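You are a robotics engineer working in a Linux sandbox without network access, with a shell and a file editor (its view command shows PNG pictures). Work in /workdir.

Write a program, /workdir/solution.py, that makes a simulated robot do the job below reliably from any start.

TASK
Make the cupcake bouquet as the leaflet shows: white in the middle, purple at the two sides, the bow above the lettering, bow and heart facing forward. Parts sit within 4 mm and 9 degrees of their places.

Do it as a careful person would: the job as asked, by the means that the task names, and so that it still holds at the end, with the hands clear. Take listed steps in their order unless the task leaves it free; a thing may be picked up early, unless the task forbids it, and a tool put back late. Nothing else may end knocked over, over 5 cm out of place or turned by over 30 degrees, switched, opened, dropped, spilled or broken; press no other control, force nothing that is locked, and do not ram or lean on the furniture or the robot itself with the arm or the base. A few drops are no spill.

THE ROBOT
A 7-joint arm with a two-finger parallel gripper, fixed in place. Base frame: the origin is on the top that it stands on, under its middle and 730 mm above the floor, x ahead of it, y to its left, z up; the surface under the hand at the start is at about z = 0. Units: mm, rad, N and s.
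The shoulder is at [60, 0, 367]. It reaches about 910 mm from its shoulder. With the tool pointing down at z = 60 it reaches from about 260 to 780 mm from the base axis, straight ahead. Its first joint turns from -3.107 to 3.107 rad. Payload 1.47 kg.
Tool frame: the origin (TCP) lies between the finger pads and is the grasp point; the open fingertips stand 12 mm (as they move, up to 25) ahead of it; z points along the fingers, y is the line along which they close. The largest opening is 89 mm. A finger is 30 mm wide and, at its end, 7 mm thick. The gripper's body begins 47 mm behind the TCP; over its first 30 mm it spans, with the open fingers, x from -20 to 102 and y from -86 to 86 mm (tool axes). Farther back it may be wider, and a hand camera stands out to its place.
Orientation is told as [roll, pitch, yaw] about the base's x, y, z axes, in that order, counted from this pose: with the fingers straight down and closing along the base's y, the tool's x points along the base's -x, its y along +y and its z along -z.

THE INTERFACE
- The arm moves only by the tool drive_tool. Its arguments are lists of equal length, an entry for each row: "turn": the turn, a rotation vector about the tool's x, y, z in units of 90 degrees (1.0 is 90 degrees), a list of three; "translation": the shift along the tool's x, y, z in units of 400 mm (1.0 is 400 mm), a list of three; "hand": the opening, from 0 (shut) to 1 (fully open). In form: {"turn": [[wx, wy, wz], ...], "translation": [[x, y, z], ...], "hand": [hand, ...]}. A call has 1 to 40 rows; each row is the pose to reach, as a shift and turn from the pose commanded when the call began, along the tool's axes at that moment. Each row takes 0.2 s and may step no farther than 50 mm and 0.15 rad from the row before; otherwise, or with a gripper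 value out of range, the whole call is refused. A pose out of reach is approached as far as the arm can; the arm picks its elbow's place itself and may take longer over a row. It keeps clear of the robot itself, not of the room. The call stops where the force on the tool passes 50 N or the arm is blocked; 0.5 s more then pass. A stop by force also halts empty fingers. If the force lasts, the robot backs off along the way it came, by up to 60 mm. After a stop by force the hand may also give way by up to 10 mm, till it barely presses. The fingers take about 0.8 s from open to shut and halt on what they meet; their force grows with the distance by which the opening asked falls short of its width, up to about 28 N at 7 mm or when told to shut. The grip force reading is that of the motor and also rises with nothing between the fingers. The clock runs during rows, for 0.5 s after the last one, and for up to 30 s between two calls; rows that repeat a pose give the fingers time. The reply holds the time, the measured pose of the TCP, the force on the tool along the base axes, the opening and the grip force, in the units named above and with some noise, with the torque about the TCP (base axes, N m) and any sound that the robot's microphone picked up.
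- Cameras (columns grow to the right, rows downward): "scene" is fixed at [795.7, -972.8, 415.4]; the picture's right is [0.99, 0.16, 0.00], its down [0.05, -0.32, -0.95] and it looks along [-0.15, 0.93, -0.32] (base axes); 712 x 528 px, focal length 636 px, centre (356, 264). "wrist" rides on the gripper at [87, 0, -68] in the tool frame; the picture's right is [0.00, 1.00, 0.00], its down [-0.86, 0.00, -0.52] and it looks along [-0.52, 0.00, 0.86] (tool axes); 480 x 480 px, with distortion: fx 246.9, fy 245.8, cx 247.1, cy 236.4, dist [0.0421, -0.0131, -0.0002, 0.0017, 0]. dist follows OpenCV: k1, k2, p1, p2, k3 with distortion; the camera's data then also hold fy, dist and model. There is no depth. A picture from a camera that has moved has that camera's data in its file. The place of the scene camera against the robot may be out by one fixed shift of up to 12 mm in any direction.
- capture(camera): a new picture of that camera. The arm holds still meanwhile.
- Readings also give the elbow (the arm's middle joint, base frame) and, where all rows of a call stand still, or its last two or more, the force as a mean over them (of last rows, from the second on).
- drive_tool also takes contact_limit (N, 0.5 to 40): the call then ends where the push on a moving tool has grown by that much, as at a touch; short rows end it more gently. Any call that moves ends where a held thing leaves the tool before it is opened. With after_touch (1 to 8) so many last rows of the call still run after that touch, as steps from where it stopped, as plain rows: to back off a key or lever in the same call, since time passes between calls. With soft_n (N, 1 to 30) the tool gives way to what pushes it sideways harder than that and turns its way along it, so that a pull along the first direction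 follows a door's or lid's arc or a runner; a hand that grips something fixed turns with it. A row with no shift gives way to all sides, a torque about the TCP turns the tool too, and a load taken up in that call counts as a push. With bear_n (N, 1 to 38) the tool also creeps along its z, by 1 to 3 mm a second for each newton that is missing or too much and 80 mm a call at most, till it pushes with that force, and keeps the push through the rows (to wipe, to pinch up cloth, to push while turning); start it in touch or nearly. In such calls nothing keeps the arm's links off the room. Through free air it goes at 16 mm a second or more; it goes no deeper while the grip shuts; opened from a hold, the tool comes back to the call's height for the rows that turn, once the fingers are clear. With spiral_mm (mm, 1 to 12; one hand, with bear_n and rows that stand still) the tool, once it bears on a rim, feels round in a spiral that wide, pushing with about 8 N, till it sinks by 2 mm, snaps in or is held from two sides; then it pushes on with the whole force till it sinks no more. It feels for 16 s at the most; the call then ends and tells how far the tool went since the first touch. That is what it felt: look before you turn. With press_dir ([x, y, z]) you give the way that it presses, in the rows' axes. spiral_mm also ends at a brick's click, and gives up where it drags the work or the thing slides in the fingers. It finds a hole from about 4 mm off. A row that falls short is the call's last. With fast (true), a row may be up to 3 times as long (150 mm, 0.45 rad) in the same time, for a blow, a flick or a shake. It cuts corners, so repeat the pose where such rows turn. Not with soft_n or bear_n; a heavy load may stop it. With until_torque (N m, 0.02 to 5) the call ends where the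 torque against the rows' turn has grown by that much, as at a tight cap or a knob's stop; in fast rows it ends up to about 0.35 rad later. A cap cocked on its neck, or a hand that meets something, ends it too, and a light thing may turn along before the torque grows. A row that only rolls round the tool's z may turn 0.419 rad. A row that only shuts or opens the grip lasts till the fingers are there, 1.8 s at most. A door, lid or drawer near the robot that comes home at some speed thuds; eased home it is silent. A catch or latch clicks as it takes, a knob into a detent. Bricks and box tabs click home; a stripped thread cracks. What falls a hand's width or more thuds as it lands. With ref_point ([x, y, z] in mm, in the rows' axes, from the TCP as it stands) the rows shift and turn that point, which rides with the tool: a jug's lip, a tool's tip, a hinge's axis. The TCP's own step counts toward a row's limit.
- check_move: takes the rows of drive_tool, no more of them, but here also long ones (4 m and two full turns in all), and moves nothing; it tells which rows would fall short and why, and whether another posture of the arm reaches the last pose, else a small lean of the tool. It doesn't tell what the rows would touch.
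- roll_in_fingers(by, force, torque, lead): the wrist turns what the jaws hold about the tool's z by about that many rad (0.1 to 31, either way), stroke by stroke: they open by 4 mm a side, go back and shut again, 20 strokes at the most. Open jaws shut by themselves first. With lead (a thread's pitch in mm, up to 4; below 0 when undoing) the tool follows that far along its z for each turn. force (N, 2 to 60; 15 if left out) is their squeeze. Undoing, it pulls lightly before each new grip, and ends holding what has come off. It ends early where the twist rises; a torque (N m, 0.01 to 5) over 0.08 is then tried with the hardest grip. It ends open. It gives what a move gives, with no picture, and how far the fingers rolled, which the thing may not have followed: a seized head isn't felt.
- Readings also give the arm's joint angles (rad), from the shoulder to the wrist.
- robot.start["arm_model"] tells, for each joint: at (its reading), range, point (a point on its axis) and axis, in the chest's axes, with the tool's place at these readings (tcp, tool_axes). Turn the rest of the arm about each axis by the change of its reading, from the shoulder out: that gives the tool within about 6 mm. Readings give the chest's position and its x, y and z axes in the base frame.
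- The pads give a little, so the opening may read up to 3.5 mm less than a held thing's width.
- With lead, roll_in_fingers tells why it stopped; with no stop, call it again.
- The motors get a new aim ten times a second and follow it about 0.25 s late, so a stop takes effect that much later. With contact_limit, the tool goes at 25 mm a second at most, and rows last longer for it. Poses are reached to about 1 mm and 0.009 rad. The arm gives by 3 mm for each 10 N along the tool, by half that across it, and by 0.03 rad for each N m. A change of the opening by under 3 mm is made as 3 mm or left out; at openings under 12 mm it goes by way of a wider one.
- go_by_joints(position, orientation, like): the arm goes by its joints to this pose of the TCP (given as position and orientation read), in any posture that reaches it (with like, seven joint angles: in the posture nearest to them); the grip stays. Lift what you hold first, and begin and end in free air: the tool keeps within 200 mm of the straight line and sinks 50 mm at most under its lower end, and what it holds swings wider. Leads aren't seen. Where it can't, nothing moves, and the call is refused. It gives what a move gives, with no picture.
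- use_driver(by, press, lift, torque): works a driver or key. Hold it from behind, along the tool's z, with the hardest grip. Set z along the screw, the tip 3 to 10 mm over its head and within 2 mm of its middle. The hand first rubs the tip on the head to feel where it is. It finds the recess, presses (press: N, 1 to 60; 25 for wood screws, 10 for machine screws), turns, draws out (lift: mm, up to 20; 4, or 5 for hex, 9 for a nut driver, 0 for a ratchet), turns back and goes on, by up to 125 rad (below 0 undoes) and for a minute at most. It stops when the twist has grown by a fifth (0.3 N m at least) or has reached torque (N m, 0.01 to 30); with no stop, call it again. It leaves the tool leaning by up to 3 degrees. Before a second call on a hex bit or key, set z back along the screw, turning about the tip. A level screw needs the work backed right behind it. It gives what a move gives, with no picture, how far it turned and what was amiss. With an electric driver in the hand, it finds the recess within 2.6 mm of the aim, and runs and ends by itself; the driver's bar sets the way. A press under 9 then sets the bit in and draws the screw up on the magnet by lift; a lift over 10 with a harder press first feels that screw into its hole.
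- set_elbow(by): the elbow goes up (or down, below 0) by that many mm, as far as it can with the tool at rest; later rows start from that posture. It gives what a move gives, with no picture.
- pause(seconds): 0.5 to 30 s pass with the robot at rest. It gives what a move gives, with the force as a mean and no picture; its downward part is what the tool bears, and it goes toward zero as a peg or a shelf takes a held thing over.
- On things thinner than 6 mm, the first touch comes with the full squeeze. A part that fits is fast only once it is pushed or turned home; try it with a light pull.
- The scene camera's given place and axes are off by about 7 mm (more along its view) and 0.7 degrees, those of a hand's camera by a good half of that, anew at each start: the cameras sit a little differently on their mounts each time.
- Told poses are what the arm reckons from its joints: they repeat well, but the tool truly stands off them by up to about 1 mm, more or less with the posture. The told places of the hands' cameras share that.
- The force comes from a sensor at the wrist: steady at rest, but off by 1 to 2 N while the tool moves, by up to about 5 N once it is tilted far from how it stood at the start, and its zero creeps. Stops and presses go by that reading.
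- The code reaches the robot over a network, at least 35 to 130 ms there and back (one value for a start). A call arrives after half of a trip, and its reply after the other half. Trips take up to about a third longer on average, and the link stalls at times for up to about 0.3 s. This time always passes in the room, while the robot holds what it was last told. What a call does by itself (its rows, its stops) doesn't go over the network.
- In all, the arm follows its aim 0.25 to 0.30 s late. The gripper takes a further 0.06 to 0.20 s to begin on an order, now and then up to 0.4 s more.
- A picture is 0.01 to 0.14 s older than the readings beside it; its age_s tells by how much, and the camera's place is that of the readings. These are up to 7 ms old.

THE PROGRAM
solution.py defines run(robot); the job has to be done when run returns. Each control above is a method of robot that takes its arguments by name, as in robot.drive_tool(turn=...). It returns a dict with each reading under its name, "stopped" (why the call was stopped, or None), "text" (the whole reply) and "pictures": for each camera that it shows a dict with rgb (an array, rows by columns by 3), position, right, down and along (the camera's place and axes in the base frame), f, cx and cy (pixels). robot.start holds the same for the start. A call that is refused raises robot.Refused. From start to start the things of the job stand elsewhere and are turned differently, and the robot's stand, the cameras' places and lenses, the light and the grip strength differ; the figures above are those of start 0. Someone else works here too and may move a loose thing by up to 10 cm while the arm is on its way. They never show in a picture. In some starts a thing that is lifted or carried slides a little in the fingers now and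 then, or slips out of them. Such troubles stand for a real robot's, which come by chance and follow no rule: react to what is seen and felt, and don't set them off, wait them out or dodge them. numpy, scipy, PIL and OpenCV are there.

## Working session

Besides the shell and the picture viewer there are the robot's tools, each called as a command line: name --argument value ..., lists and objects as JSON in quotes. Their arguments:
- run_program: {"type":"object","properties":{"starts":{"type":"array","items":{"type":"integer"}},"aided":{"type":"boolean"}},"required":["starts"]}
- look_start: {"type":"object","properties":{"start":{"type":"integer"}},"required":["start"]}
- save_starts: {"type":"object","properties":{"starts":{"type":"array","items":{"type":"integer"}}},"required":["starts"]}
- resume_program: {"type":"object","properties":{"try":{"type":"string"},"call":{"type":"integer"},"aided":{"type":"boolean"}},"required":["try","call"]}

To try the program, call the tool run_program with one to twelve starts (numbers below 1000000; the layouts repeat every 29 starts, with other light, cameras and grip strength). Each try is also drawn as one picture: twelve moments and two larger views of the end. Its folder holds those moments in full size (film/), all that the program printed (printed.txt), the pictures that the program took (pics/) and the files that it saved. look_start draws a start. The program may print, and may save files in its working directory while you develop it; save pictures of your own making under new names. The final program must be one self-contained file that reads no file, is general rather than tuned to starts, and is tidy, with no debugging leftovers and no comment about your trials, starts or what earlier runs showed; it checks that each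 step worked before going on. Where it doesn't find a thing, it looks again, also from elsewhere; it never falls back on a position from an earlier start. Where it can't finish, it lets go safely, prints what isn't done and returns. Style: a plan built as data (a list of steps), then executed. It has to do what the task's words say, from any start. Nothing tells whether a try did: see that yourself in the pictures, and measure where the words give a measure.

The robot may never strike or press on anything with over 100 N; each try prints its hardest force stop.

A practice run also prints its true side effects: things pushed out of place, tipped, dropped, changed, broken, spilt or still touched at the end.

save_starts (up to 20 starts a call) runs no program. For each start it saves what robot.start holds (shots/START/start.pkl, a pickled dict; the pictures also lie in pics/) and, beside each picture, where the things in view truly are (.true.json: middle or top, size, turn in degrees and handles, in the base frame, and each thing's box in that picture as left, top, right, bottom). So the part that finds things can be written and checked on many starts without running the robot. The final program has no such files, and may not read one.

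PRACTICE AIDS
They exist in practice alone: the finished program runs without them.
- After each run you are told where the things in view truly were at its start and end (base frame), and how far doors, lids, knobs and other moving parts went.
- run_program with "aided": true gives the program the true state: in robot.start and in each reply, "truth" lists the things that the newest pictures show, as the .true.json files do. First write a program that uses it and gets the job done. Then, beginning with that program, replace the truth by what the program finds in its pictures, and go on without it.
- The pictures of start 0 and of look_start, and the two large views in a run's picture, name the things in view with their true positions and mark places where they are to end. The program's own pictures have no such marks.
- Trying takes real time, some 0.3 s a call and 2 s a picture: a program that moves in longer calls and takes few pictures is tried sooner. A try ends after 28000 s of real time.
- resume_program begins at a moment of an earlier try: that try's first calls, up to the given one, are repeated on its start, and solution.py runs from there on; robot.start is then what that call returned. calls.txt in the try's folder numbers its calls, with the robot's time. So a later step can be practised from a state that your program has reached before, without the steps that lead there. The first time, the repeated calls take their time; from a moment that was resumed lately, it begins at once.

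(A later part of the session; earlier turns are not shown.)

```bash
cd /workdir && cat src/40_vision.py
```

```text
# ---------------------------------------------------------------- pictures

COLOURS = {  # hue and its spread in degrees, then the saturations from which it counts at all and in full
    'green': (138, 30, 0.12, 0.3), 'olive': (90, 22, 0.18, 0.3), 'leaf': (120, 45, 0.14, 0.26),
    'pink': (335, 20, 0.12, 0.3), 'red': (357, 13, 0.4, 0.58), 'purple': (272, 27, 0.12, 0.28),
    'wood': (35, 15, 0.28, 0.45), 'golden': (44, 24, 0.25, 0.62)}


def likeness(rgb, colour):
    """How well white-balanced pixels match a named colour, from 0 to 1."""
    pixels = np.ascontiguousarray(rgb, np.float32).reshape(1, -1, 3)
    hue, saturation, value = cv2.cvtColor(pixels, cv2.COLOR_RGB2HSV)[0].T.reshape((3,) + rgb.shape[:-1])
    if colour == 'white':
        return np.clip((0.33 - saturation) / 0.12, 0, 1) * np.clip((value - 55) / 30, 0, 1)
    if colour == 'black':
        return np.clip((0.4 - saturation) / 0.12, 0, 1) * np.clip((130 - value) / 70, 0, 1)
    centre, spread, low, high = COLOURS[colour]
    off = np.abs((hue - centre + 180) % 360 - 180)
    return (np.clip((spread - off) / 10 + 0.5, 0, 1) * np.clip((saturation - low) / (high - low), 0, 1)
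            * np.clip(saturation * value / 5 - 1, 0, 1))


def camera_pose(picture):
    axes = np.c_[picture['right'], picture['down'], picture['along']]
    return pose(picture['position'], Rotation.from_matrix(axes).as_matrix())


class Lens:
    """What holds for all pictures of the wrist camera: its mount, its colour cast and its errors."""

    def __init__(self, picture, mount):
        self.mount = mount
        self.focal = np.array([picture['f'], picture['fy']])
        self.centre = np.array([picture['cx'], picture['cy']])
        self.distortion = picture['dist']
        self.error = np.r_[np.zeros(6), -0.003, -0.5, -0.5]  # shift, turn, focal length, centre
        self.doubt = np.diag([3, 3, 4, 0.007, 0.007, 0.007, 0.003, 0.7, 0.7])
        pixels = cv2.blur(picture['rgb'].astype(np.float32), (5, 5))[:280].reshape(-1, 3) + 1
        tints = (pixels / pixels.mean(1, keepdims=True))[(pixels.max(1) < 250) & (pixels.min(1) > 0.7 * pixels.max(1))]
        shared = [(np.abs(tints[::20] - tint).max(1) < 0.02).sum() for tint in tints[::500]]
        self.cast = np.median(tints[np.abs(tints - tints[::500][np.argmax(shared)]).max(1) < 0.04], 0)  # the grey table

    def project(self, camera, points, error=None):
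        """Pixels of points, far off the picture for those that are out of sight."""
        error = self.error if error is None else error
        axes = camera[:3, :3] @ cv2.Rodrigues(error[3:6])[0]
        local = (points - apply(camera, error[:3])) @ axes
        depth = np.maximum(local[..., 2], np.hypot(local[..., 0], local[..., 1]) / 8 + 1e-6)
        x, y = local[..., 0] / depth, local[..., 1] / depth
        k1, k2, p1, p2, k3 = self.distortion
        r = np.minimum(x * x + y * y, 2.2)
        gain = 1 + r * (k1 + r * (k2 + r * k3))
        bent = np.stack([x * gain + 2 * p1 * x * y + p2 * (r + 2 * x * x),
                         y * gain + 2 * p2 * x * y + p1 * (r + 2 * y * y)], -1)
        return bent * self.focal * (1 + error[6]) + self.centre + error[7:9]


def gripper_shapes(opening):
    """Convex pieces, in tool axes, of what the wrist camera sees of the gripper."""
    half, tip = opening / 2, fingertip(opening)
    end = block((-15, 15), (half, half + 8), [tip])
    root = block((-15, 15), (half, half + 12), [tip - 40])
    joint = block((-16, 16), (half, half + 24), (tip - 38, tip - 62))
    knuckle = block((-16, 16), (half + 20, half + 46), (tip - 72, tip - 95))
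    side = [np.r_[end, root], np.r_[joint, knuckle], np.r_[joint, block((-16, 16), (8, 30), [-50])]]
    return side + [points * (1, -1, 1) for points in side] + [block((-24, 26), (-75, 75), (-46, -68))]


def paint(canvas, pixels, value):
    cv2.fillConvexPoly(canvas, cv2.convexHull(np.round(pixels * 16).astype(np.int32)), value, shift=4)


def sample(image, pixels, smooth=True):
    grid = pixels.astype(np.float32).reshape(len(pixels), -1, 2)
    found = cv2.remap(image, grid, None, cv2.INTER_LINEAR if smooth else cv2.INTER_NEAREST)
    return found.reshape(pixels.shape[:-1] + image.shape[2:])


class View:
    """One picture of the wrist camera; given the opening, the gripper is masked out."""

    def __init__(self, picture, lens, opening=None):
        self.lens, self.camera = lens, camera_pose(picture)
        self.eye = self.camera[:3, 3]
        self.tool = self.camera @ inv(lens.mount)
        self.rgb = cv2.GaussianBlur(picture['rgb'].astype(np.float32), (0, 0), 0.6) / lens.cast
        free = np.ones(self.rgb.shape[:2], np.uint8)
        for points in gripper_shapes(opening) if opening is not None else ():
            paint(free, self.project(apply(self.tool, points)), 0)
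        self.free = cv2.erode(free, np.ones((3, 3)), borderValue=0)

    def project(self, points, error=None):
        return self.lens.project(self.camera, points, error)

    def shows(self, point):
        return bool(sample(self.free, self.project(point[None]), smooth=False)[0])

    def without(self, things):
        """The same view with these things masked out."""
        view = copy.copy(self)
        view.free = self.free.copy()
        for thing in things:
            if unit(thing.middle - self.eye) @ self.camera[:3, 2] > 0.3:
                for part in thing.kind.parts:
                    paint(view.free, self.project(apply(thing.pose, part.points)), 0)
        view.free = cv2.erode(view.free, np.ones((5, 5)))
        return view

    def layers(self, thing, others):
        """Which part each pixel shows: 0 if unknown, 1 for the background, 2 + i for part i of the thing."""
        sight = thing.middle - self.eye
        stack = []
        for other in [thing] + others:
            line = other.middle - self.eye
            if angle_between(sight, line) > 1.3 * (thing.kind.radius / norm(sight) + other.kind.radius / norm(line)):
                continue
            rank = 0
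            for i, part in enumerate(other.kind.parts):
                centre = apply(other.pose, part.centre)
                if part.facing is None:
                    rank = centre[2] - 0.3 * norm(centre - self.eye) + part.layer
                elif unit(self.eye - centre) @ other.pose[:3, :3] @ part.facing < 0.1 + 2.5 / part.radius:
                    continue
                stack.append((rank, 2 + i if other is thing else 0, apply(other.pose, part.points)))
        canvas, begun = np.ones_like(self.free), False
        for _, label, points in sorted(stack, key=lambda entry: entry[0]):
            begun = begun or label > 0
            if begun:
                paint(canvas, self.project(points), label)
        return canvas * self.free


# ---------------------------------------------------------------- fitting shapes to pictures

Edges = namedtuple('Edges', 'view points normals pixels found')


def outline(view, thing, part):
    """Points along a part's outline, in the thing's frame, with their outward directions in the picture."""
    pixels = view.project(apply(thing.pose, part.points))
    ring = cv2.convexHull(pixels.astype(np.float32), returnPoints=False)[:, 0]
    after = np.roll(ring, -1)
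    sides = pixels[after] - pixels[ring]
    ends = np.r_[0, np.cumsum(norm(sides, axis=1) + 1e-9)]
    count = int(np.clip(ends[-1] / 3, 14, 70))
    side, share = np.divmod(np.interp((np.arange(count) + 0.5) / count * ends[-1], ends, np.arange(len(ends))), 1)
    side, share = side.astype(int), share[:, None]
    points = part.points[ring[side]] * (1 - share) + part.points[after[side]] * share
    return points, unit(sides[side, ::-1] * (1, -1))


def edge_strength(profiles, colour):
    """How much each place on colour profiles, running outward in half pixels, looks like a part's edge."""
    slope = profiles[:, 5:-3] - profiles[:, 3:-5]
    if colour == 'hollow':
        return np.maximum(slope[..., 1], 0) * likeness(profiles[:, 6:-2], 'green') * 2
    match, contrast = likeness(profiles, colour), norm(slope, axis=2)
    if colour in COLOURS:
        tint = np.cos(COLOURS[colour][0] * DEG - around(3))
        contrast = np.maximum(0.3 * contrast - slope @ tint, 0.2 * contrast)
    return contrast * np.maximum(match[:, :-8] - match[:, 8:] * (0.85 if colour == 'white' else 1), 0)


def find_edges(view, thing, others, reach):
    """Seeks the visible outline of a thing up to `reach` mm from where its pose puts it."""
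    canvas = view.layers(thing, others)
    colours = np.array(['unknown', 'background'] + [str(part.colour) for part in thing.kind.parts])
    span = max(2.0, reach * view.lens.focal[0] / norm(thing.middle - view.eye))
    steps = np.arange(-round(2 * span) - 4, round(2 * span) + 5) / 2
    rows = [(np.zeros((0, 3)), np.zeros((0, 2)), np.zeros((0, 2)), np.zeros(0, bool))]
    for i, part in enumerate(thing.kind.parts):
        if not part.traced:
            continue
        points, normals = outline(view, thing, part)
        pixels = view.project(apply(thing.pose, points))
        inside, outside = (sample(canvas, pixels + normals * s, smooth=False) for s in (-1.0, 2.5))
        own = (inside == 2 + i) | ((inside == 3 + i) & (colours[inside] == 'hollow'))
        seen = own & (outside > 0) & (colours[outside] != part.colour) & (colours[outside] != 'hollow')
        if part.colour == 'hollow':
            seen &= outside > 1  # a rim thinner than this is not resolved
        if not seen.any():
            continue
        points, normals, pixels = points[seen], normals[seen], pixels[seen]
        strength = edge_strength(sample(view.rgb, pixels[:, None] + normals[:, None] * steps[:, None]), part.colour)
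        before, peak, after = strength[:, :-2], strength[:, 1:-1], strength[:, 2:]
        worth = np.sqrt(peak) * (peak >= before) * (peak >= after) * (peak > 1.5) / (1 + (steps[5:-5] / span) ** 2)
        best = np.arange(len(points)), worth.argmax(1)
        offset = steps[5:-5][best[1]] + (after - before)[best] / np.maximum(4 * (2 * peak - before - after)[best], 1e-3)
        found = worth[best] > 0
        rows.append((points, normals, pixels + normals * (offset * found)[:, None], found))
    return Edges(view, *(np.concatenate(column) for column in zip(*rows)))


def misses(edges, at, error=None):
    """How many pixels the edges that were found lie off the outline of a thing at the given pose."""
    return np.concatenate([((e.view.project(apply(at, e.points), error) - e.pixels) * e.normals).sum(1)[e.found]
                           for e in edges] + [np.zeros(0)])


def fit(thing, views, others, spread, reach, frame=None, calibrate=False):
    """The thing, moved so that its outlines lie on the edges in the views.

    `spread` tells how far it may be off, as a shift and a turn in its own axes or those of `frame`.
    With `calibrate`, the errors of the lens are estimated along with it.
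    """
    if not views:
        return thing
    lens = views[0].lens
    pivot = pose(thing.kind.middle, np.eye(3) if frame is None else (inv(thing.pose) @ frame)[:3, :3])
    state, error = np.zeros(15 if calibrate else 6), lens.error
    certainty = np.eye(len(state))

    def placed(x):
        return thing.pose @ pivot @ twist(x[:6] * spread) @ inv(pivot)

    def residuals(x):
        return misses(edges, placed(x), error + lens.doubt @ x[6:] if calibrate else None)

    for _ in range(14):
        edges = [find_edges(view, Thing(thing.kind, placed(state)), others, reach) for view in views]
        miss = residuals(state)
        if len(miss) < 8:
            break
        slopes = np.stack([(residuals(state + 0.01 * step) - miss) * 100 for step in np.eye(len(state))], 1)
        change, left = np.zeros(len(state)), miss
        for _ in range(5):
            noise = max(0.4, 0.15 * reach, 1.5 * np.median(np.abs(left)))
            weighted = slopes.T / (4 * (noise ** 2 + left ** 2))
            certainty = weighted @ slopes + np.eye(len(state))
            change = -np.linalg.solve(certainty, weighted @ miss + state)
            left = miss + slopes @ change
        state = state + change
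        if calibrate:
            lens.error = error + lens.doubt @ state[6:]
        moved = np.abs(left - miss).mean()
        if moved < 0.05 and reach < 2:
            break
        reach *= 0.85 if moved > 1 else 0.5
    if calibrate:
        lens.doubt = lens.doubt @ np.linalg.cholesky(inv(certainty)[6:, 6:])
    return Thing(thing.kind, placed(state))


def coverage(thing, views, others):
    """From 0 to 1, how well a thing's visible surface shows each of its colours, and that surface in mm2."""
    matched, area = Counter(), Counter()
    for view in views:
        pixel = (norm(thing.middle - view.eye) / view.lens.focal[0]) ** 2
        canvas = view.layers(thing, others)
        inner = np.flatnonzero(cv2.erode(canvas, np.ones((3, 3))) > 1)
        labels, pixels = canvas.ravel()[inner], view.rgb.reshape(-1, 3)[inner]
        for label in np.unique(labels):
            colour = thing.kind.parts[label - 2].colour
            if colour:
                colour = colour.replace('hollow', 'green')
                match = likeness(pixels[labels == label], colour)
                matched[colour] += match.sum() * pixel
                area[colour] += len(match) * pixel
    if not area:
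        return 0, 0
    shares = [(matched[colour] + 1) / (area[colour] + 5) for colour in area]
    return np.exp(np.average(np.log(shares), weights=np.sqrt(list(area.values())))), sum(area.values())


def support(thing, views, others):
    """The share of a thing's visible outline that lies on edges in the views."""
    hits = sought = 0
    for view in views:
        edges = find_edges(view, thing, others, 2)
        tolerance = 0.8 * max(1, view.lens.focal[0] / norm(thing.middle - view.eye))
        hits += np.exp(-0.5 * (misses([edges], thing.pose) / tolerance) ** 2).sum()
        sought += len(edges.found)
    return hits / (sought + 3)


def evidence(thing, views, others):
    """From 0 to 1, how well the views bear out that the thing is there."""
    return support(thing, views, others) * coverage(thing, views, others)[0]


def lens_from_fingers(pictures, mount):
    """A lens corrected so that the fully open fingers show where they really are."""
    trials = []
    for picture in pictures:
        lens = Lens(pictures[0], mount)
        view = View(picture, lens)
        fingers = fit(Thing(FINGERS, view.tool), [view], [], (0.2, 0.2, 0.3, 0.003, 0.003, 0.003), 12, calibrate=True)
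        trials.append((support(fingers, [view], []), lens))
    return max(trials, key=lambda trial: trial[0])[1]
```

```bash
cd /workdir && cat src/50_search.py src/55_plan.py
```

```text
# ---------------------------------------------------------------- finding things on the table

CELL = 5.0
GRID = np.stack(np.meshgrid(np.arange(-500, 1060, CELL), np.arange(-1060, 860, CELL)), -1)

DRAWINGS = [(-132, 187, 1), (5, 192, 0.7), (138, 190, 0.6), (-134, 48, 0.35), (3, 57, 1), (138, 72, 1)]  # x, y, darkness
Pattern = namedtuple('Pattern', 'colour size places')
PATTERNS = {  # the patches of colour by which each kind shows up from above
    POT: [Pattern('leaf', 150, [(0, 0, 85)])],
    LEAFLET: [Pattern('leaf', 70, [apply(SHEET, (x, y, 0)) for x, y, darkness in DRAWINGS if darkness > 0.65])],
    RACK: [Pattern('wood', 110, [(x, y, 8) for x in (-135, -45, 45, 135) for y in (-35, 35)])],
    HEART: [Pattern('red', 35, [(0, 0, z)]) for z in (128, 10)],
    BOW: [Pattern('pink', 35, [(0, 0, z)]) for z in (88, 10)],
    PINK: [Pattern('pink', 50, [(0, 0, 36)])],
    PURPLE: [Pattern('purple', 50, [(0, 0, 36)])],
    WHITE: [Pattern('golden', 60, [(0, 0, 12)]), Pattern('white', 50, [(0, 0, 42)])],
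    CUP: [Pattern('green', 50, [(0, 0, 28)])]}

RESTS = {  # the ways a part may stand or lie, the usual ones first: tilt in degrees, height of its middle
    CUP: [(0, 33), (45, 27), (90, 27), (135, 25), (180, 9)],
    HEART: [(0, 128), (90, 8)],
    BOW: [(0, 87), (90, 8)],
    **{kind: [(0, 30), (104, 24), (150, 21)] for kind in CUPCAKES}}

LOOSE = np.array([8, 8, 8, 0.25, 0.25, 0.25])
UPRIGHT = np.array([3, 3, 2, 0.004, 0.004, 0.05])
FLAT = np.array([15, 15, 0.5, 0.002, 0.002, 0.2])
SURE, LIKELY, FAINT = 0.6, 0.35, 0.24  # scores of evidence


def consensus(views, colour, height):
    """For each cell of the grid, the share of the views that show the colour at this height."""
    coarse = cv2.resize(GRID, None, fx=0.25, fy=0.25, interpolation=cv2.INTER_AREA)
    points = np.dstack([coarse, np.full(coarse.shape[:2], height)])
    total, count = np.zeros((2,) + GRID.shape[:2], np.float32)
    for view in views:
        pixels = cv2.resize(view.project(points), GRID.shape[1::-1])
        seen = sample(view.free, pixels, smooth=False) > 0
        if seen.any():
            total[seen] += likeness(sample(view.rgb, pixels)[seen], colour)
            count += seen
    return total / np.maximum(count, 2)


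def candidates(kind, views, known, count, floor=0):
    """Poses where the views hint at a thing of this kind, on the table or on a higher floor; the strongest first."""
    for colour, size, places in PATTERNS[kind]:
        under = POT if floor else None if colour == 'golden' else RACK
        rest = [view.without([thing for thing in known if thing.kind is not under]) for view in views]
        disc = cv2.getStructuringElement(cv2.MORPH_ELLIPSE, (2 * round(size / CELL) + 1,) * 2)
        patches = {}
        for z in {round(place[2], -1) for place in places}:
            smooth = cv2.GaussianBlur(consensus(rest, colour, floor + z), (0, 0), size / CELL / 4)
            patches[z] = cv2.morphologyEx(smooth, cv2.MORPH_TOPHAT, disc)
        best, yaws = np.zeros((2,) + GRID.shape[:2], np.float32)
        for yaw in around(72 if len(places) > 1 else 1):
            shifts = -np.round(np.array(places) @ about(2, yaw).T / CELL).astype(int)
            score = np.mean([np.roll(patches[round(p[2], -1)], s[:2], (1, 0)) for p, s in zip(places, shifts)], 0)
            yaws[score > best] = yaw
            best = np.maximum(best, score)
        peaks = (best == cv2.dilate(best, np.ones((7, 7)))) & (best > 0.02) & (norm(GRID - SHOULDER[:2], axis=2) < 1000)
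        for i in np.argsort(-best[peaks])[:count]:
            yield pose(np.r_[GRID[peaks][i], 0], about(2, yaws[peaks][i]))


def best_fit(starts, views, others, spread, reach, frame=None):
    fits = [fit(start, views, others, spread, reach, frame) for start in starts]
    return max(((thing, evidence(thing, views, others)) for thing in fits), key=lambda pair: pair[1])


def lowest(thing):
    return min(apply(thing.pose, part.points)[:, 2].min() for part in thing.kind.parts)


def resting(kind, middle, yaw, tilt):
    return Thing(kind, pose(middle, about(2, yaw) @ about(0, tilt * DEG)) @ pose(-kind.middle))


def settle(kind, place, views, others, floor=0):
    """The way a part stands or lies near a place that suits the views best, with its score."""
    best = None, 0
    for tilt, height in RESTS[kind]:
        middle = np.r_[place[:2], floor + height]
        seeing = sorted((view for view in views if view.shows(middle)), key=lambda view: norm(view.eye - middle))[:4]
        if kind in PICKS:
            starts = [resting(kind, middle, yaw, tilt) for yaw in around(16)[:16 if tilt else 8]]
        elif tilt % 180:
            starts = [resting(kind, middle, yaw, tilt) for yaw in around(8)]
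        else:
            starts = [resting(kind, middle + shift, 0, tilt) for shift in [0, *lathe((10, 0), sides=6)]]
        colours = np.array([coverage(start, seeing, others)[0] for start in starts])
        for i in np.argsort(-colours)[:4]:
            if colours[i] > 0.25 and best[1] < SURE + (0.15 if tilt else 0):
                thing = fit(starts[i], seeing, others, LOOSE, 10)
                odd = np.interp(angle_between(thing.axis, Z) / DEG, (10, 30, 80, 130), (0, 0.03, 0.03, 0.15))
                score = evidence(thing, seeing, others) - odd
                if -6 < lowest(thing) - floor < 30 and score > best[1]:
                    best = thing, score
        if best[1] > SURE:
            break
    return best


def orient_pot(pot, views, others):
    """Fits a pot of unknown yaw. Its round sockets repeat every 60 degrees, so all six turns are compared."""
    pot, _ = best_fit([Thing(pot.kind, pot.pose @ turn(2, yaw)) for yaw in around(24)[:4]], views, others, FLAT, 12)
    turned = [Thing(pot.kind, pot.pose @ turn(2, yaw)) for yaw in around(6)]
    return best_fit([max(turned, key=lambda thing: evidence(thing, views, others))], views, others, FLAT, 4)


def leaflet_misfit(at, views):
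    """How the darkness over the sheet differs from that of its drawings: from 0 for a match to 1 for none."""
    x, y = np.meshgrid(np.arange(-200, 201, 8.0), np.arange(8, 260, 8.0))
    drawn = sum(darkness * (np.hypot((x - cx) / 45, (y - cy) / 40) < 1) for cx, cy, darkness in DRAWINGS)
    points = apply(at @ SHEET, np.dstack([x, y, 0 * x]))
    agreement, weight = 0, 0.3
    for view in views:
        pixels = view.project(points)
        seen = sample(view.free, pixels, smooth=False) > 0
        if seen.mean() > 0.3 and unit(view.eye - points.mean((0, 1))) @ (at @ SHEET)[:3, 2] > 0.2:
            share = seen.mean() - 0.3
            agreement += share * np.corrcoef(drawn[seen], -sample(view.rgb, pixels).min(2)[seen] + 1e-3 * x[seen])[0, 1]
            weight += share
    return 1 - agreement / weight


def find_leaflet(views, known):
    def placed(at, x):
        return at @ pose((x[0], x[1], 0), about(2, x[2] / 200))

    best = None, 0.65
    for at in candidates(LEAFLET, views, known, 6):
        result = minimize(lambda x: leaflet_misfit(placed(at, x), views), np.zeros(3), method='Nelder-Mead',
                          options=dict(initial_simplex=np.r_[np.eye(3) * 25, np.zeros((1, 3))] - 6, xatol=1, fatol=0.01))
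        if result.fun < best[1]:
            best = Thing(LEAFLET, placed(at, result.x)), result.fun
    return best[0]


def find_fixture(kind, views, known, shape=None):
    """The pot or the rack, or None."""
    best = None, FAINT if kind is POT else LIKELY
    for at in candidates(kind, views, known, 3):
        start = Thing(shape or kind, at)
        seeing = [view for view in views if view.shows(start.middle)]
        if seeing:
            found = orient_pot(start, seeing, known) if kind is POT else best_fit([start], seeing, known, FLAT, 40)
            best = max(best, found, key=lambda pair: pair[1])
        if best[1] > SURE:
            break
    return best[0]


def find_parts(kind, count, views, known):
    """Up to `count` loose parts of a kind."""
    sure, likely = [], []
    for at in candidates(kind, views, known, count + 5) if count else ():
        if len(sure) < count and all(norm((at[:3, 3] - thing.middle)[:2]) > 25 for thing in sure):
            thing, score = settle(kind, at[:3, 3], views, known + sure)
            if score > LIKELY and all(norm(thing.middle - other.middle) > 25 for other in sure):
                sure.append(thing) if score > SURE else likely.append((score, thing))
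    for _, thing in sorted(likely, key=lambda pair: -pair[0]):
        if len(sure) < count and all(norm(thing.middle - other.middle) > 25 for other in sure):
            sure.append(thing)
    return sure


# ---------------------------------------------------------------- the plan, in the leaflet's order

Step = namedtuple('Step', 'stage kind socket')

PLAN = [Step(1, CUP, name) for name in ROUND_SOCKETS] + [
    Step(2, PURPLE, 'left'),
    Step(2, PURPLE, 'right'),
    Step(2, PINK, 'back left'),
    Step(2, PINK, 'back right'),
    Step(2, PINK, 'front left'),
    Step(2, PINK, 'front right'),
    Step(2, WHITE, 'middle'),
    Step(3, HEART, 'back'),
    Step(3, BOW, 'front')]

FOOT_HEIGHT = {CUP: -20, HEART: -22, BOW: -22, WHITE: 3, PINK: 3, PURPLE: 3}  # over the socket's mouth
SEAT_DEPTH = {CUP: 20, HEART: 22, BOW: 22, WHITE: 13, PINK: 13, PURPLE: 13}  # how far a part goes in


def seat(step):
    """Where a step's part belongs, in the pot's frame."""
    return SOCKETS[step.socket] @ pose(FOOT_HEIGHT[step.kind] * Z)


def at_rest(step):
    """Where it comes to rest: in a leaning cup, a cupcake settles against the lower wall."""
    sags = step.kind in CUPCAKES and step.socket != 'middle'
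    return seat(step) @ pose((0, -2.2, 0.5), about(0, 1.5 * DEG)) if sags else seat(step)


def in_place(thing, wanted):
    turned = apart(thing.pose, wanted.pose)[1] if thing.kind in PICKS else 0
    return (norm(thing.middle - wanted.middle) < 4 and angle_between(thing.axis, wanted.axis) < 9 * DEG
            and min(turned, math.pi - turned) < 9 * DEG)


# ---------------------------------------------------------------- what stands on the table

class Table:
    def __init__(self):
        self.pot = self.rack = self.leaflet = None
        self.loose = []
        self.done = []
        self.ground = []  # places where parts have stood, and so where there is table

    def seated(self, step):
        return Thing(as_seated(step.kind), self.pot.pose @ at_rest(step))

    def around_pot(self):
        return [thing for thing in [STAND, self.rack, self.leaflet] + self.loose if thing]

    def things(self, but=None):
        """Everything known, but for one thing or one step's part."""
        seated = [self.seated(step) for step in self.done if step != but and self.pot]
        return [thing for thing in self.around_pot() + [self.pot] + seated if thing and thing is not but]

    def bouquet(self):
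        """The pot and all that has been put on it, as one shape."""
        parts = [part.moved(at_rest(step)) for step in self.done for part in as_seated(step.kind).parts]
        return Kind('bouquet', POT.parts + parts, POT.middle[2])

    def missing(self, held=None):
        wanted = Counter(step.kind for step in PLAN if step not in self.done)
        wanted.update(kind for kind, thing in ((POT, self.pot), (RACK, self.rack), (LEAFLET, self.leaflet)) if not thing)
        return wanted - Counter([thing.kind for thing in self.loose] + [held])

    @staticmethod
    def gone(thing, views, others):
        """Whether the views plainly show that a thing is no longer where it was."""
        colour, area = coverage(thing, [view for view in views if view.shows(thing.middle)], others)
        return area > 300 and colour < 0.45

    def update(self, views, held=None):
        """Takes in what a set of views from above shows, and seeks what is missing."""
        self.update_pot(views)
        for thing in [thing for thing in self.loose + [self.rack] if thing]:
            seeing = [view for view in views if view.shows(thing.middle)]
            others = self.things(but=thing)
            if len(seeing) > 1 and evidence(thing, seeing, others) < 0.25 or self.gone(thing, views, others):
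                self.forget(thing)
        for kind in (CUP, LEAFLET, PURPLE, PINK, HEART, BOW, RACK, WHITE):
            if kind is LEAFLET:
                self.leaflet = find_leaflet(views, self.things(but=self.leaflet)) or self.leaflet
            elif kind is RACK:
                self.rack = self.rack or find_fixture(RACK, views, self.things())
            else:
                self.loose += find_parts(kind, self.missing(held)[kind], views, self.things())
        for kind in self.missing(held) if self.pot and self.ground else ():
            self.search_pot(kind, [view for view in views if view.shows(self.pot.middle)])
        self.ground = self.ground or [thing.middle[:2] for thing in self.loose]
        picks = [thing.middle for thing in self.loose if thing.kind in PICKS]
        if self.rack and picks and apply(inv(self.rack.pose), picks)[:, 0].min() > 50:
            self.rack.pose = self.rack.pose @ turn(2, math.pi)  # the picks stand at the rack's -x end

    def pot_stands_at(self, at, views):
        """Whether the views show the pot, and on the whole what has been put on it, at this pose."""
        seated = [Thing(step.kind, at @ at_rest(step)) for step in self.done]
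        bare = evidence(Thing(POT, at), views, self.around_pot() + seated)
        return bare + evidence(Thing(self.bouquet(), at), views, self.around_pot()) > 2 * FAINT

    def update_pot(self, views):
        if self.pot:
            seeing = [view for view in views if view.shows(self.pot.middle)]
            if not seeing or self.pot_stands_at(self.pot.pose, seeing):
                return
        found = find_fixture(POT, views, self.around_pot(), self.bouquet())
        if found:
            self.pot = Thing(POT, found.pose)

    def search_pot(self, kind, views):
        """Seeks a part that has come down on the pot; if that happens to be its place, the step is done."""
        stages = {step.stage for step in PLAN if step.kind is kind}
        vacant = [step for step in PLAN if step not in self.done and step.stage in stages]
        if not vacant or len(views) < 2:
            return
        known = self.things()
        found = [best_fit([self.seated(step._replace(kind=kind)) for step in vacant], views, known, LOOSE, 10)]
        found += [settle(kind, at[:3, 3], views, known, floor) for floor in (80, 115)
                  for at in candidates(kind, views, known, 3, floor) if norm((at - self.pot.pose)[:2, 3]) < 110]
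        thing, score = max(found, key=lambda pair: pair[1])
        print('   on pot NOTE', kind.name, score, apply(inv(self.pot.pose), thing.middle), thing.axis, file=_LOG)
        if score > LIKELY:
            steps = [step for step in vacant if step.kind is kind and in_place(thing, self.seated(step))]
            self.done.append(steps[0]) if steps else self.loose.append(Thing(kind, thing.pose))

    def refine(self, things, views):
        for thing in filter(None, things):
            seeing = sorted((view for view in views if view.shows(thing.middle)), key=lambda view: norm(view.eye - thing.middle))
            thing.pose = fit(thing, seeing[:5], self.things(but=thing), FLAT if thing is self.rack else LOOSE / 3, 4).pose

    def free_spot(self):
        """A place on the table with room around it, within easy reach."""
        places = np.concatenate([np.linspace(a, b, 5) for a, b in itertools.product(self.ground, self.ground)])
        room = np.min([norm(places - thing.middle[:2], axis=1) - thing.kind.radius
                       for thing in self.things() if thing is not STAND], 0)
        return places[np.argmax(np.minimum(room, 110) - np.abs(norm(places, axis=1) - 520) / 4)]

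    def forget(self, thing):
        if thing is self.rack:
            self.rack = None
        else:
            self.loose.remove(thing)
```

```bash
cd /workdir && cat src/60_arm.py src/70_grips.py
```

```text
# ---------------------------------------------------------------- moving the arm

RISES = 60, 130, 230  # heights over a pose from which the arm may come down to it


class Trouble(Exception):
    """Something went wrong in a way that another attempt may mend."""


class NoWay(Trouble):
    """The arm cannot get to a posture."""


class Lost(Trouble):
    """A thing is not where it was thought to be."""

    def __init__(self, kind, place):
        super().__init__(f'the {kind.name} is not where it was')
        self.kind, self.place = kind, place


def neutral(azimuth):
    """A high pose near the column, from which the whole table can be reached."""
    outward = about(2, azimuth) @ X
    return pose(SHOULDER * X + 420 * outward + 440 * Z, axes_along(-Z, outward))


def bearing(place):
    return math.atan2(place[1], place[0] - SHOULDER[0])


def swing_path(a, b):
    """Postures evenly between two postures, and the places of the TCP in them."""
    path = np.linspace(a, b, 6 + int(np.abs(b - a).max() / 0.04))
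    return path, forward(path)[0][:, :3, 3]


def swing_is_clear(a, b, hand, things):
    """Whether the arm can swing from one posture to another, with more room the farther from both."""
    path, track = swing_path(a, b)
    gaps = clearance(*robot_balls(path, hand), things)
    ends = [gaps[i] - 2 + 0.1 * np.maximum(norm(track - track[i], axis=1) - 60, 0) for i in (0, -1)]
    return bool((gaps >= np.minimum(np.minimum(*ends), 25)).all())


def legs(a, b):
    """The ends of the pieces of a swing that are each straight enough for one call."""
    _, track = swing_path(a, b)
    line = np.linspace(track[0], track[-1], len(track))
    if norm(track - line, axis=1).max() < 160 and track[:, 2].min() > line[:, 2].min() - 35:
        return [b]
    return legs(a, (a + b) / 2) + legs((a + b) / 2, b)


def stopovers(posture, least_rise):
    """Postures by way of which the arm may leave or reach a posture; the last is the neutral one."""
    tool = forward(posture)[0]
    away = about(2, bearing(tool[:3, 3])) @ X * np.clip((500 - norm(tool[:2, 3])) / 400, -0.6, 0.6)
    raised = [pose(way * rise) @ tool for rise in RISES if rise >= least_rise for way in (Z, Z + away)]
    high = postures([neutral(bearing(tool[:3, 3]))])[0]
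    return [q for q in (*postures(raised, near=posture), np.r_[high[:4], posture[4:]], high) if np.isfinite(q[0])]


def route(start, goal, hand, things, least_rise):
    """The shortest clear way from one posture to another as a list of postures, or None."""
    nodes, sides = [start, goal], []
    for end, posture in enumerate((start, goal)):
        stops = stopovers(posture, least_rise)
        direct = [end] if not least_rise or forward(posture)[0][2, 3] > 350 else []
        sides.append(direct + list(range(len(nodes), len(nodes) + len(stops))))
        nodes += stops
    nodes.append((nodes[sides[0][-1]] + nodes[sides[1][-1]]) / 2)
    detours = [], [sides[0][-1]], [sides[1][-1]], [len(nodes) - 1], [sides[0][-1], sides[1][-1]]
    ways = {tuple(dict.fromkeys([0, a, *via, b, 1])) for a in sides[0] for via in detours for b in sides[1]}
    roomy = clearance(*robot_balls(np.array(nodes), hand), things) > 8
    clear = functools.cache(lambda i, j: (j == 1 or roomy[j]) and swing_is_clear(nodes[i], nodes[j], hand, things))
    length = functools.cache(lambda i, j: 0.5 + norm(nodes[i] - nodes[j]))
    for way in sorted(ways, key=lambda way: sum(length(i, j) for i, j in itertools.pairwise(way))):
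        if all(clear(i, j) for i, j in itertools.pairwise(way)):
            return [end for i, j in itertools.pairwise(way) for end in legs(nodes[i], nodes[j])]
    return None


class Arm:
    def __init__(self, robot):
        self.robot = robot
        self.asked = FULL_OPENING
        self.note(robot.start)

    def note(self, reply, aim=None):
        """Takes in the readings. `aim` is the pose last commanded, from which the next rows count."""
        self.tool = pose(reply['position'], Rotation.from_euler('xyz', reply['orientation']).as_matrix() @ DOWN_AXES)
        self.joints = np.array(reply['joint angles'])
        self.opening, self.grip_force = reply['opening'], reply['grip_force']
        self.stopped = reply.get('stopped')
        self.aim = self.tool if aim is None or self.stopped or apart(aim, self.tool)[0] > 4 else aim

    def drive(self, rows, opening, **options):
        self.asked = opening
        reply = self.robot.drive_tool(turn=(rows[:, 3:] / (math.pi / 2)).tolist(), translation=(rows[:, :3] / 400).tolist(),
                                      hand=[float(opening) / FULL_OPENING] * len(rows), **options)
        self.note(reply, None if 'soft_n' in options else self.aim @ twist(rows[-1]))

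    def grip(self, opening):
        self.drive(np.zeros((1, 6)), opening)

    def await_steady_grip(self):
        """Waits until the fingers, which may chatter on a soft part, have come to rest."""
        readings = []
        for _ in range(20):
            readings.append((self.opening, self.grip_force))
            if len(readings) > 2 and (np.ptp(readings[-3:], axis=0) < (0.6, 1.5)).all():
                return
            self.note(self.robot.pause(seconds=0.6), self.aim)

    def slide(self, goal, pace=20.0, **options):
        """Goes straight towards a pose, `pace` mm a row, and tells how far from it the tool ended."""
        step = untwist(inv(self.aim) @ goal)
        count = int(np.clip(math.ceil(max(norm(step[:3]) / pace, norm(step[3:]) / 0.08)), 1, 40))
        self.drive(step * np.arange(1, count + 1)[:, None] / count, self.asked, **options)
        distance, angle = apart(self.tool, goal)
        return max(distance, 60 * angle)

    def bear(self, direction, **forces):
        """Presses in a direction for three seconds, giving way to the sides."""
        self.drive(np.zeros((15, 6)), self.asked, press_dir=(direction @ self.tool[:3, :3]).tolist(), **forces)

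    def swing(self, posture):
        """Goes by the joints, or feels its way straight there if that is refused, and tells whether it arrived."""
        goal = forward(posture)[0]
        orientation = Rotation.from_matrix(goal[:3, :3] @ DOWN_AXES).as_euler('xyz')
        try:
            self.note(self.robot.go_by_joints(position=goal[:3, 3].tolist(), orientation=orientation.tolist(),
                                              like=posture.tolist()), goal)
        except self.robot.Refused:
            distance, angle = apart(self.tool, goal)
            if distance > 1.2 * RISES[-1] or angle > 3 * DEG:
                raise
            self.slide(goal, pace=5, contact_limit=5)
        return apart(self.tool, goal)[0] < 5

    def travel(self, goal, hand, things):
        """Takes a clear way to a posture, and tells whether the arm arrived or was stopped on the way."""
        for least_rise in (0, *RISES):
            way = route(self.joints, goal, hand, things, least_rise)
            if way:
                with contextlib.suppress(self.robot.Refused):
                    return all(self.swing(posture) for posture in way)
        raise NoWay('the arm has no clear way')


# ---------------------------------------------------------------- choosing grips

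# A hold: the part's width between the pads, the turn of that line from the part's y, its height on the part,
# how far the fingertips may reach past it, and the openings to ask for, one after the other.
Hold = namedtuple('Hold', 'width turn height depths squeeze')
HOLDS = {CUP: [Hold(50, 0, 28.2, (6,), (52, 42))],
         HEART: [Hold(12, 0, 117, (13, 6), (15, 0)), Hold(50, math.pi / 2, 122, (10, 4), (53, 42))],
         BOW: [Hold(14, 0, 79, (12, 6), (17, 0)), Hold(55, math.pi / 2, 78, (10, 4), (58, 47))],
         **{kind: [Hold(48, 0, 29, (12, 8), (52, 43.3))] for kind in CUPCAKES}}
LEANS = np.arange(-90, 91, 15) * DEG
SET_DOWN = {CUP: (0, 50, 90), HEART: (90,), BOW: (90,), **{kind: (0, 104) for kind in CUPCAKES}}  # tilts in degrees
HOVER, LIFT = 70.0, 50.0
RELEASE = 9.0  # how much wider than a part the fingers open to let it go

Grip = namedtuple('Grip', 'cost hold tool opening posture')  # `tool` is told in the part's frame


def symmetries(kind):
    return turn(2, around(2 if kind in PICKS else 24))


def on_pot(thing):
    return lowest(thing) > 50


def way_out(thing):
    """A part that stands in a socket is drawn out along its axis, any other straight up."""
    return thing.axis if on_pot(thing) and angle_between(thing.axis, Z) < 40 * DEG else Z


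def lying_poses(kind, place, tilt):
    """Poses in which a part with this tilt just touches the table at a place."""
    things = [resting(kind, np.r_[place, 0], yaw, tilt) for yaw in around(8 if tilt else 1)]
    return np.array([pose(-lowest(thing) * Z) @ thing.pose for thing in things])


def stroke_costs(tools, strokes, hand, things):
    """The cost of working at each tool pose, going there and away straight along the strokes.

    It is infinite where that cannot be done. Also gives the postures at the first stroke's far end.
    """
    costs, hovers = np.full(len(tools), np.inf), np.zeros((len(tools), 7))
    gap = clearance(hand[:, :3] @ tools[:, :3, :3].transpose(0, 2, 1) + tools[:, None, :3, 3], hand[:, 3], things)
    left = np.flatnonzero(gap > 1.5)
    q = postures(tools[left])
    left, q = left[np.isfinite(q[:, 0])], q[np.isfinite(q[:, 0])]
    costs[left] = awkwardness(q)
    for stroke in strokes[::-1]:
        hovers[left] = postures((pose(stroke) @ tools)[left], near=q)
        smooth = np.abs(hovers[left] - q).max(1) < 0.8
        costs[left[~smooth]] = np.inf
        left, q = left[smooth], q[smooth]
        costs[left] += 0.5 * awkwardness(hovers[left])
        for share in (0, 0.15, 0.35, 0.65, 1):
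            gap[left] = np.minimum(gap[left], clearance(*robot_balls(q + (hovers[left] - q) * share, hand), things))
    return np.where(gap > 1.2, costs + 15 / np.maximum(gap, 1), np.inf), hovers


def placings(kind, grips, width, targets, things):
    """For each grip, each target pose and each turn that leaves the part looking the same:
    the part's pose, the cost of putting it there and the posture from which to do so."""
    ends = (targets[:, None] @ symmetries(kind)).reshape(-1, 4, 4)
    outward = np.repeat([way_out(Thing(kind, target)) for target in targets], len(symmetries(kind)), 0)
    hand = np.r_[hand_balls(width + RELEASE), hand_balls(width - 5)]
    costs, hovers = stroke_costs((ends @ grips[:, None]).reshape(-1, 4, 4),
                                 [np.tile(outward * HOVER, (len(grips), 1))], hand, things)
    return ends, costs.reshape(len(grips), -1), hovers.reshape(len(grips), -1, 7)


def useful_grips(kind, targets, things):
    """For each hold, the grips with which a part can be put at one of the targets, and at what cost."""
    for rank, hold in enumerate(HOLDS[kind]):
        depths, leans = (v.ravel() for v in np.meshgrid(hold.depths, LEANS))
        grips = (pose(hold.height * Z, about(2, hold.turn) @ DOWN_AXES) @ turn(1, leans)
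                 @ pose((depths - fingertip(hold.width - 2))[:, None] * Z))
        costs = placings(kind, grips, hold.width, targets, things)[1].min(1)
        blind = leans < -20 * DEG  # the part hides its own foot from the camera
        costs += (leans / 0.6) ** 2 + 0.4 * (hold.depths[0] - depths) + 3 * rank + (6 if kind in PICKS else 1) * blind
        if np.isfinite(costs).any():
            yield hold, grips[np.isfinite(costs)], costs[np.isfinite(costs)]


def taking_costs(thing, grips, opening, eye, others):
    """The cost of taking a part with each grip, and the posture from which to go in."""
    tools, hand = thing.pose @ grips, hand_balls(opening)
    back = -HOVER * tools[:, :3, 2]
    costs, hovers = stroke_costs(tools, [back, way_out(thing) * LIFT], hand, others)
    costs[clearance(hand[:, :3] @ tools[:, :3, :3].transpose(0, 2, 1) + tools[:, None, :3, 3], hand[:, 3], [thing]) < 1] = np.inf
    sights = tools[:, :3, :3] @ eye + tools[:, :3, 3] + back - thing.middle
    hidden = clearance(thing.middle + sights[:, None] * np.linspace(0.25, 1, 8)[:, None], 8, others) < 0
    return costs + 6 * hidden, hovers


def best_grip(thing, useful, eye, others, failed):
    """The best of the useful grips on a part, unlike the tool poses that have failed; or None."""
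    best = None
    for hold, grips, later in useful:
        grips = (symmetries(thing.kind) @ grips[:, None]).reshape(-1, 4, 4)
        extra = np.repeat(later, len(symmetries(thing.kind)))
        for tool in failed:
            extra = extra + 8 * alike(thing.pose @ grips, tool)
        for spare, tight in ((16, 0), (8, 3)):
            if best is None or best.cost > extra.min() + tight + 1:
                costs, hovers = taking_costs(thing, grips, hold.width + spare, eye, others)
                costs += extra + tight
                i = costs.argmin()
                if costs[i] < (best.cost if best else np.inf):
                    best = Grip(costs[i], hold, grips[i], hold.width + spare, hovers[i])
    return best


def alike(tools, tool):
    return (norm(tools[:, :3, 3] - tool[:3, 3], axis=1) < 25) & (norm(tools[:, :3, :3] - tool[:3, :3], axis=(1, 2)) < 0.5)
```

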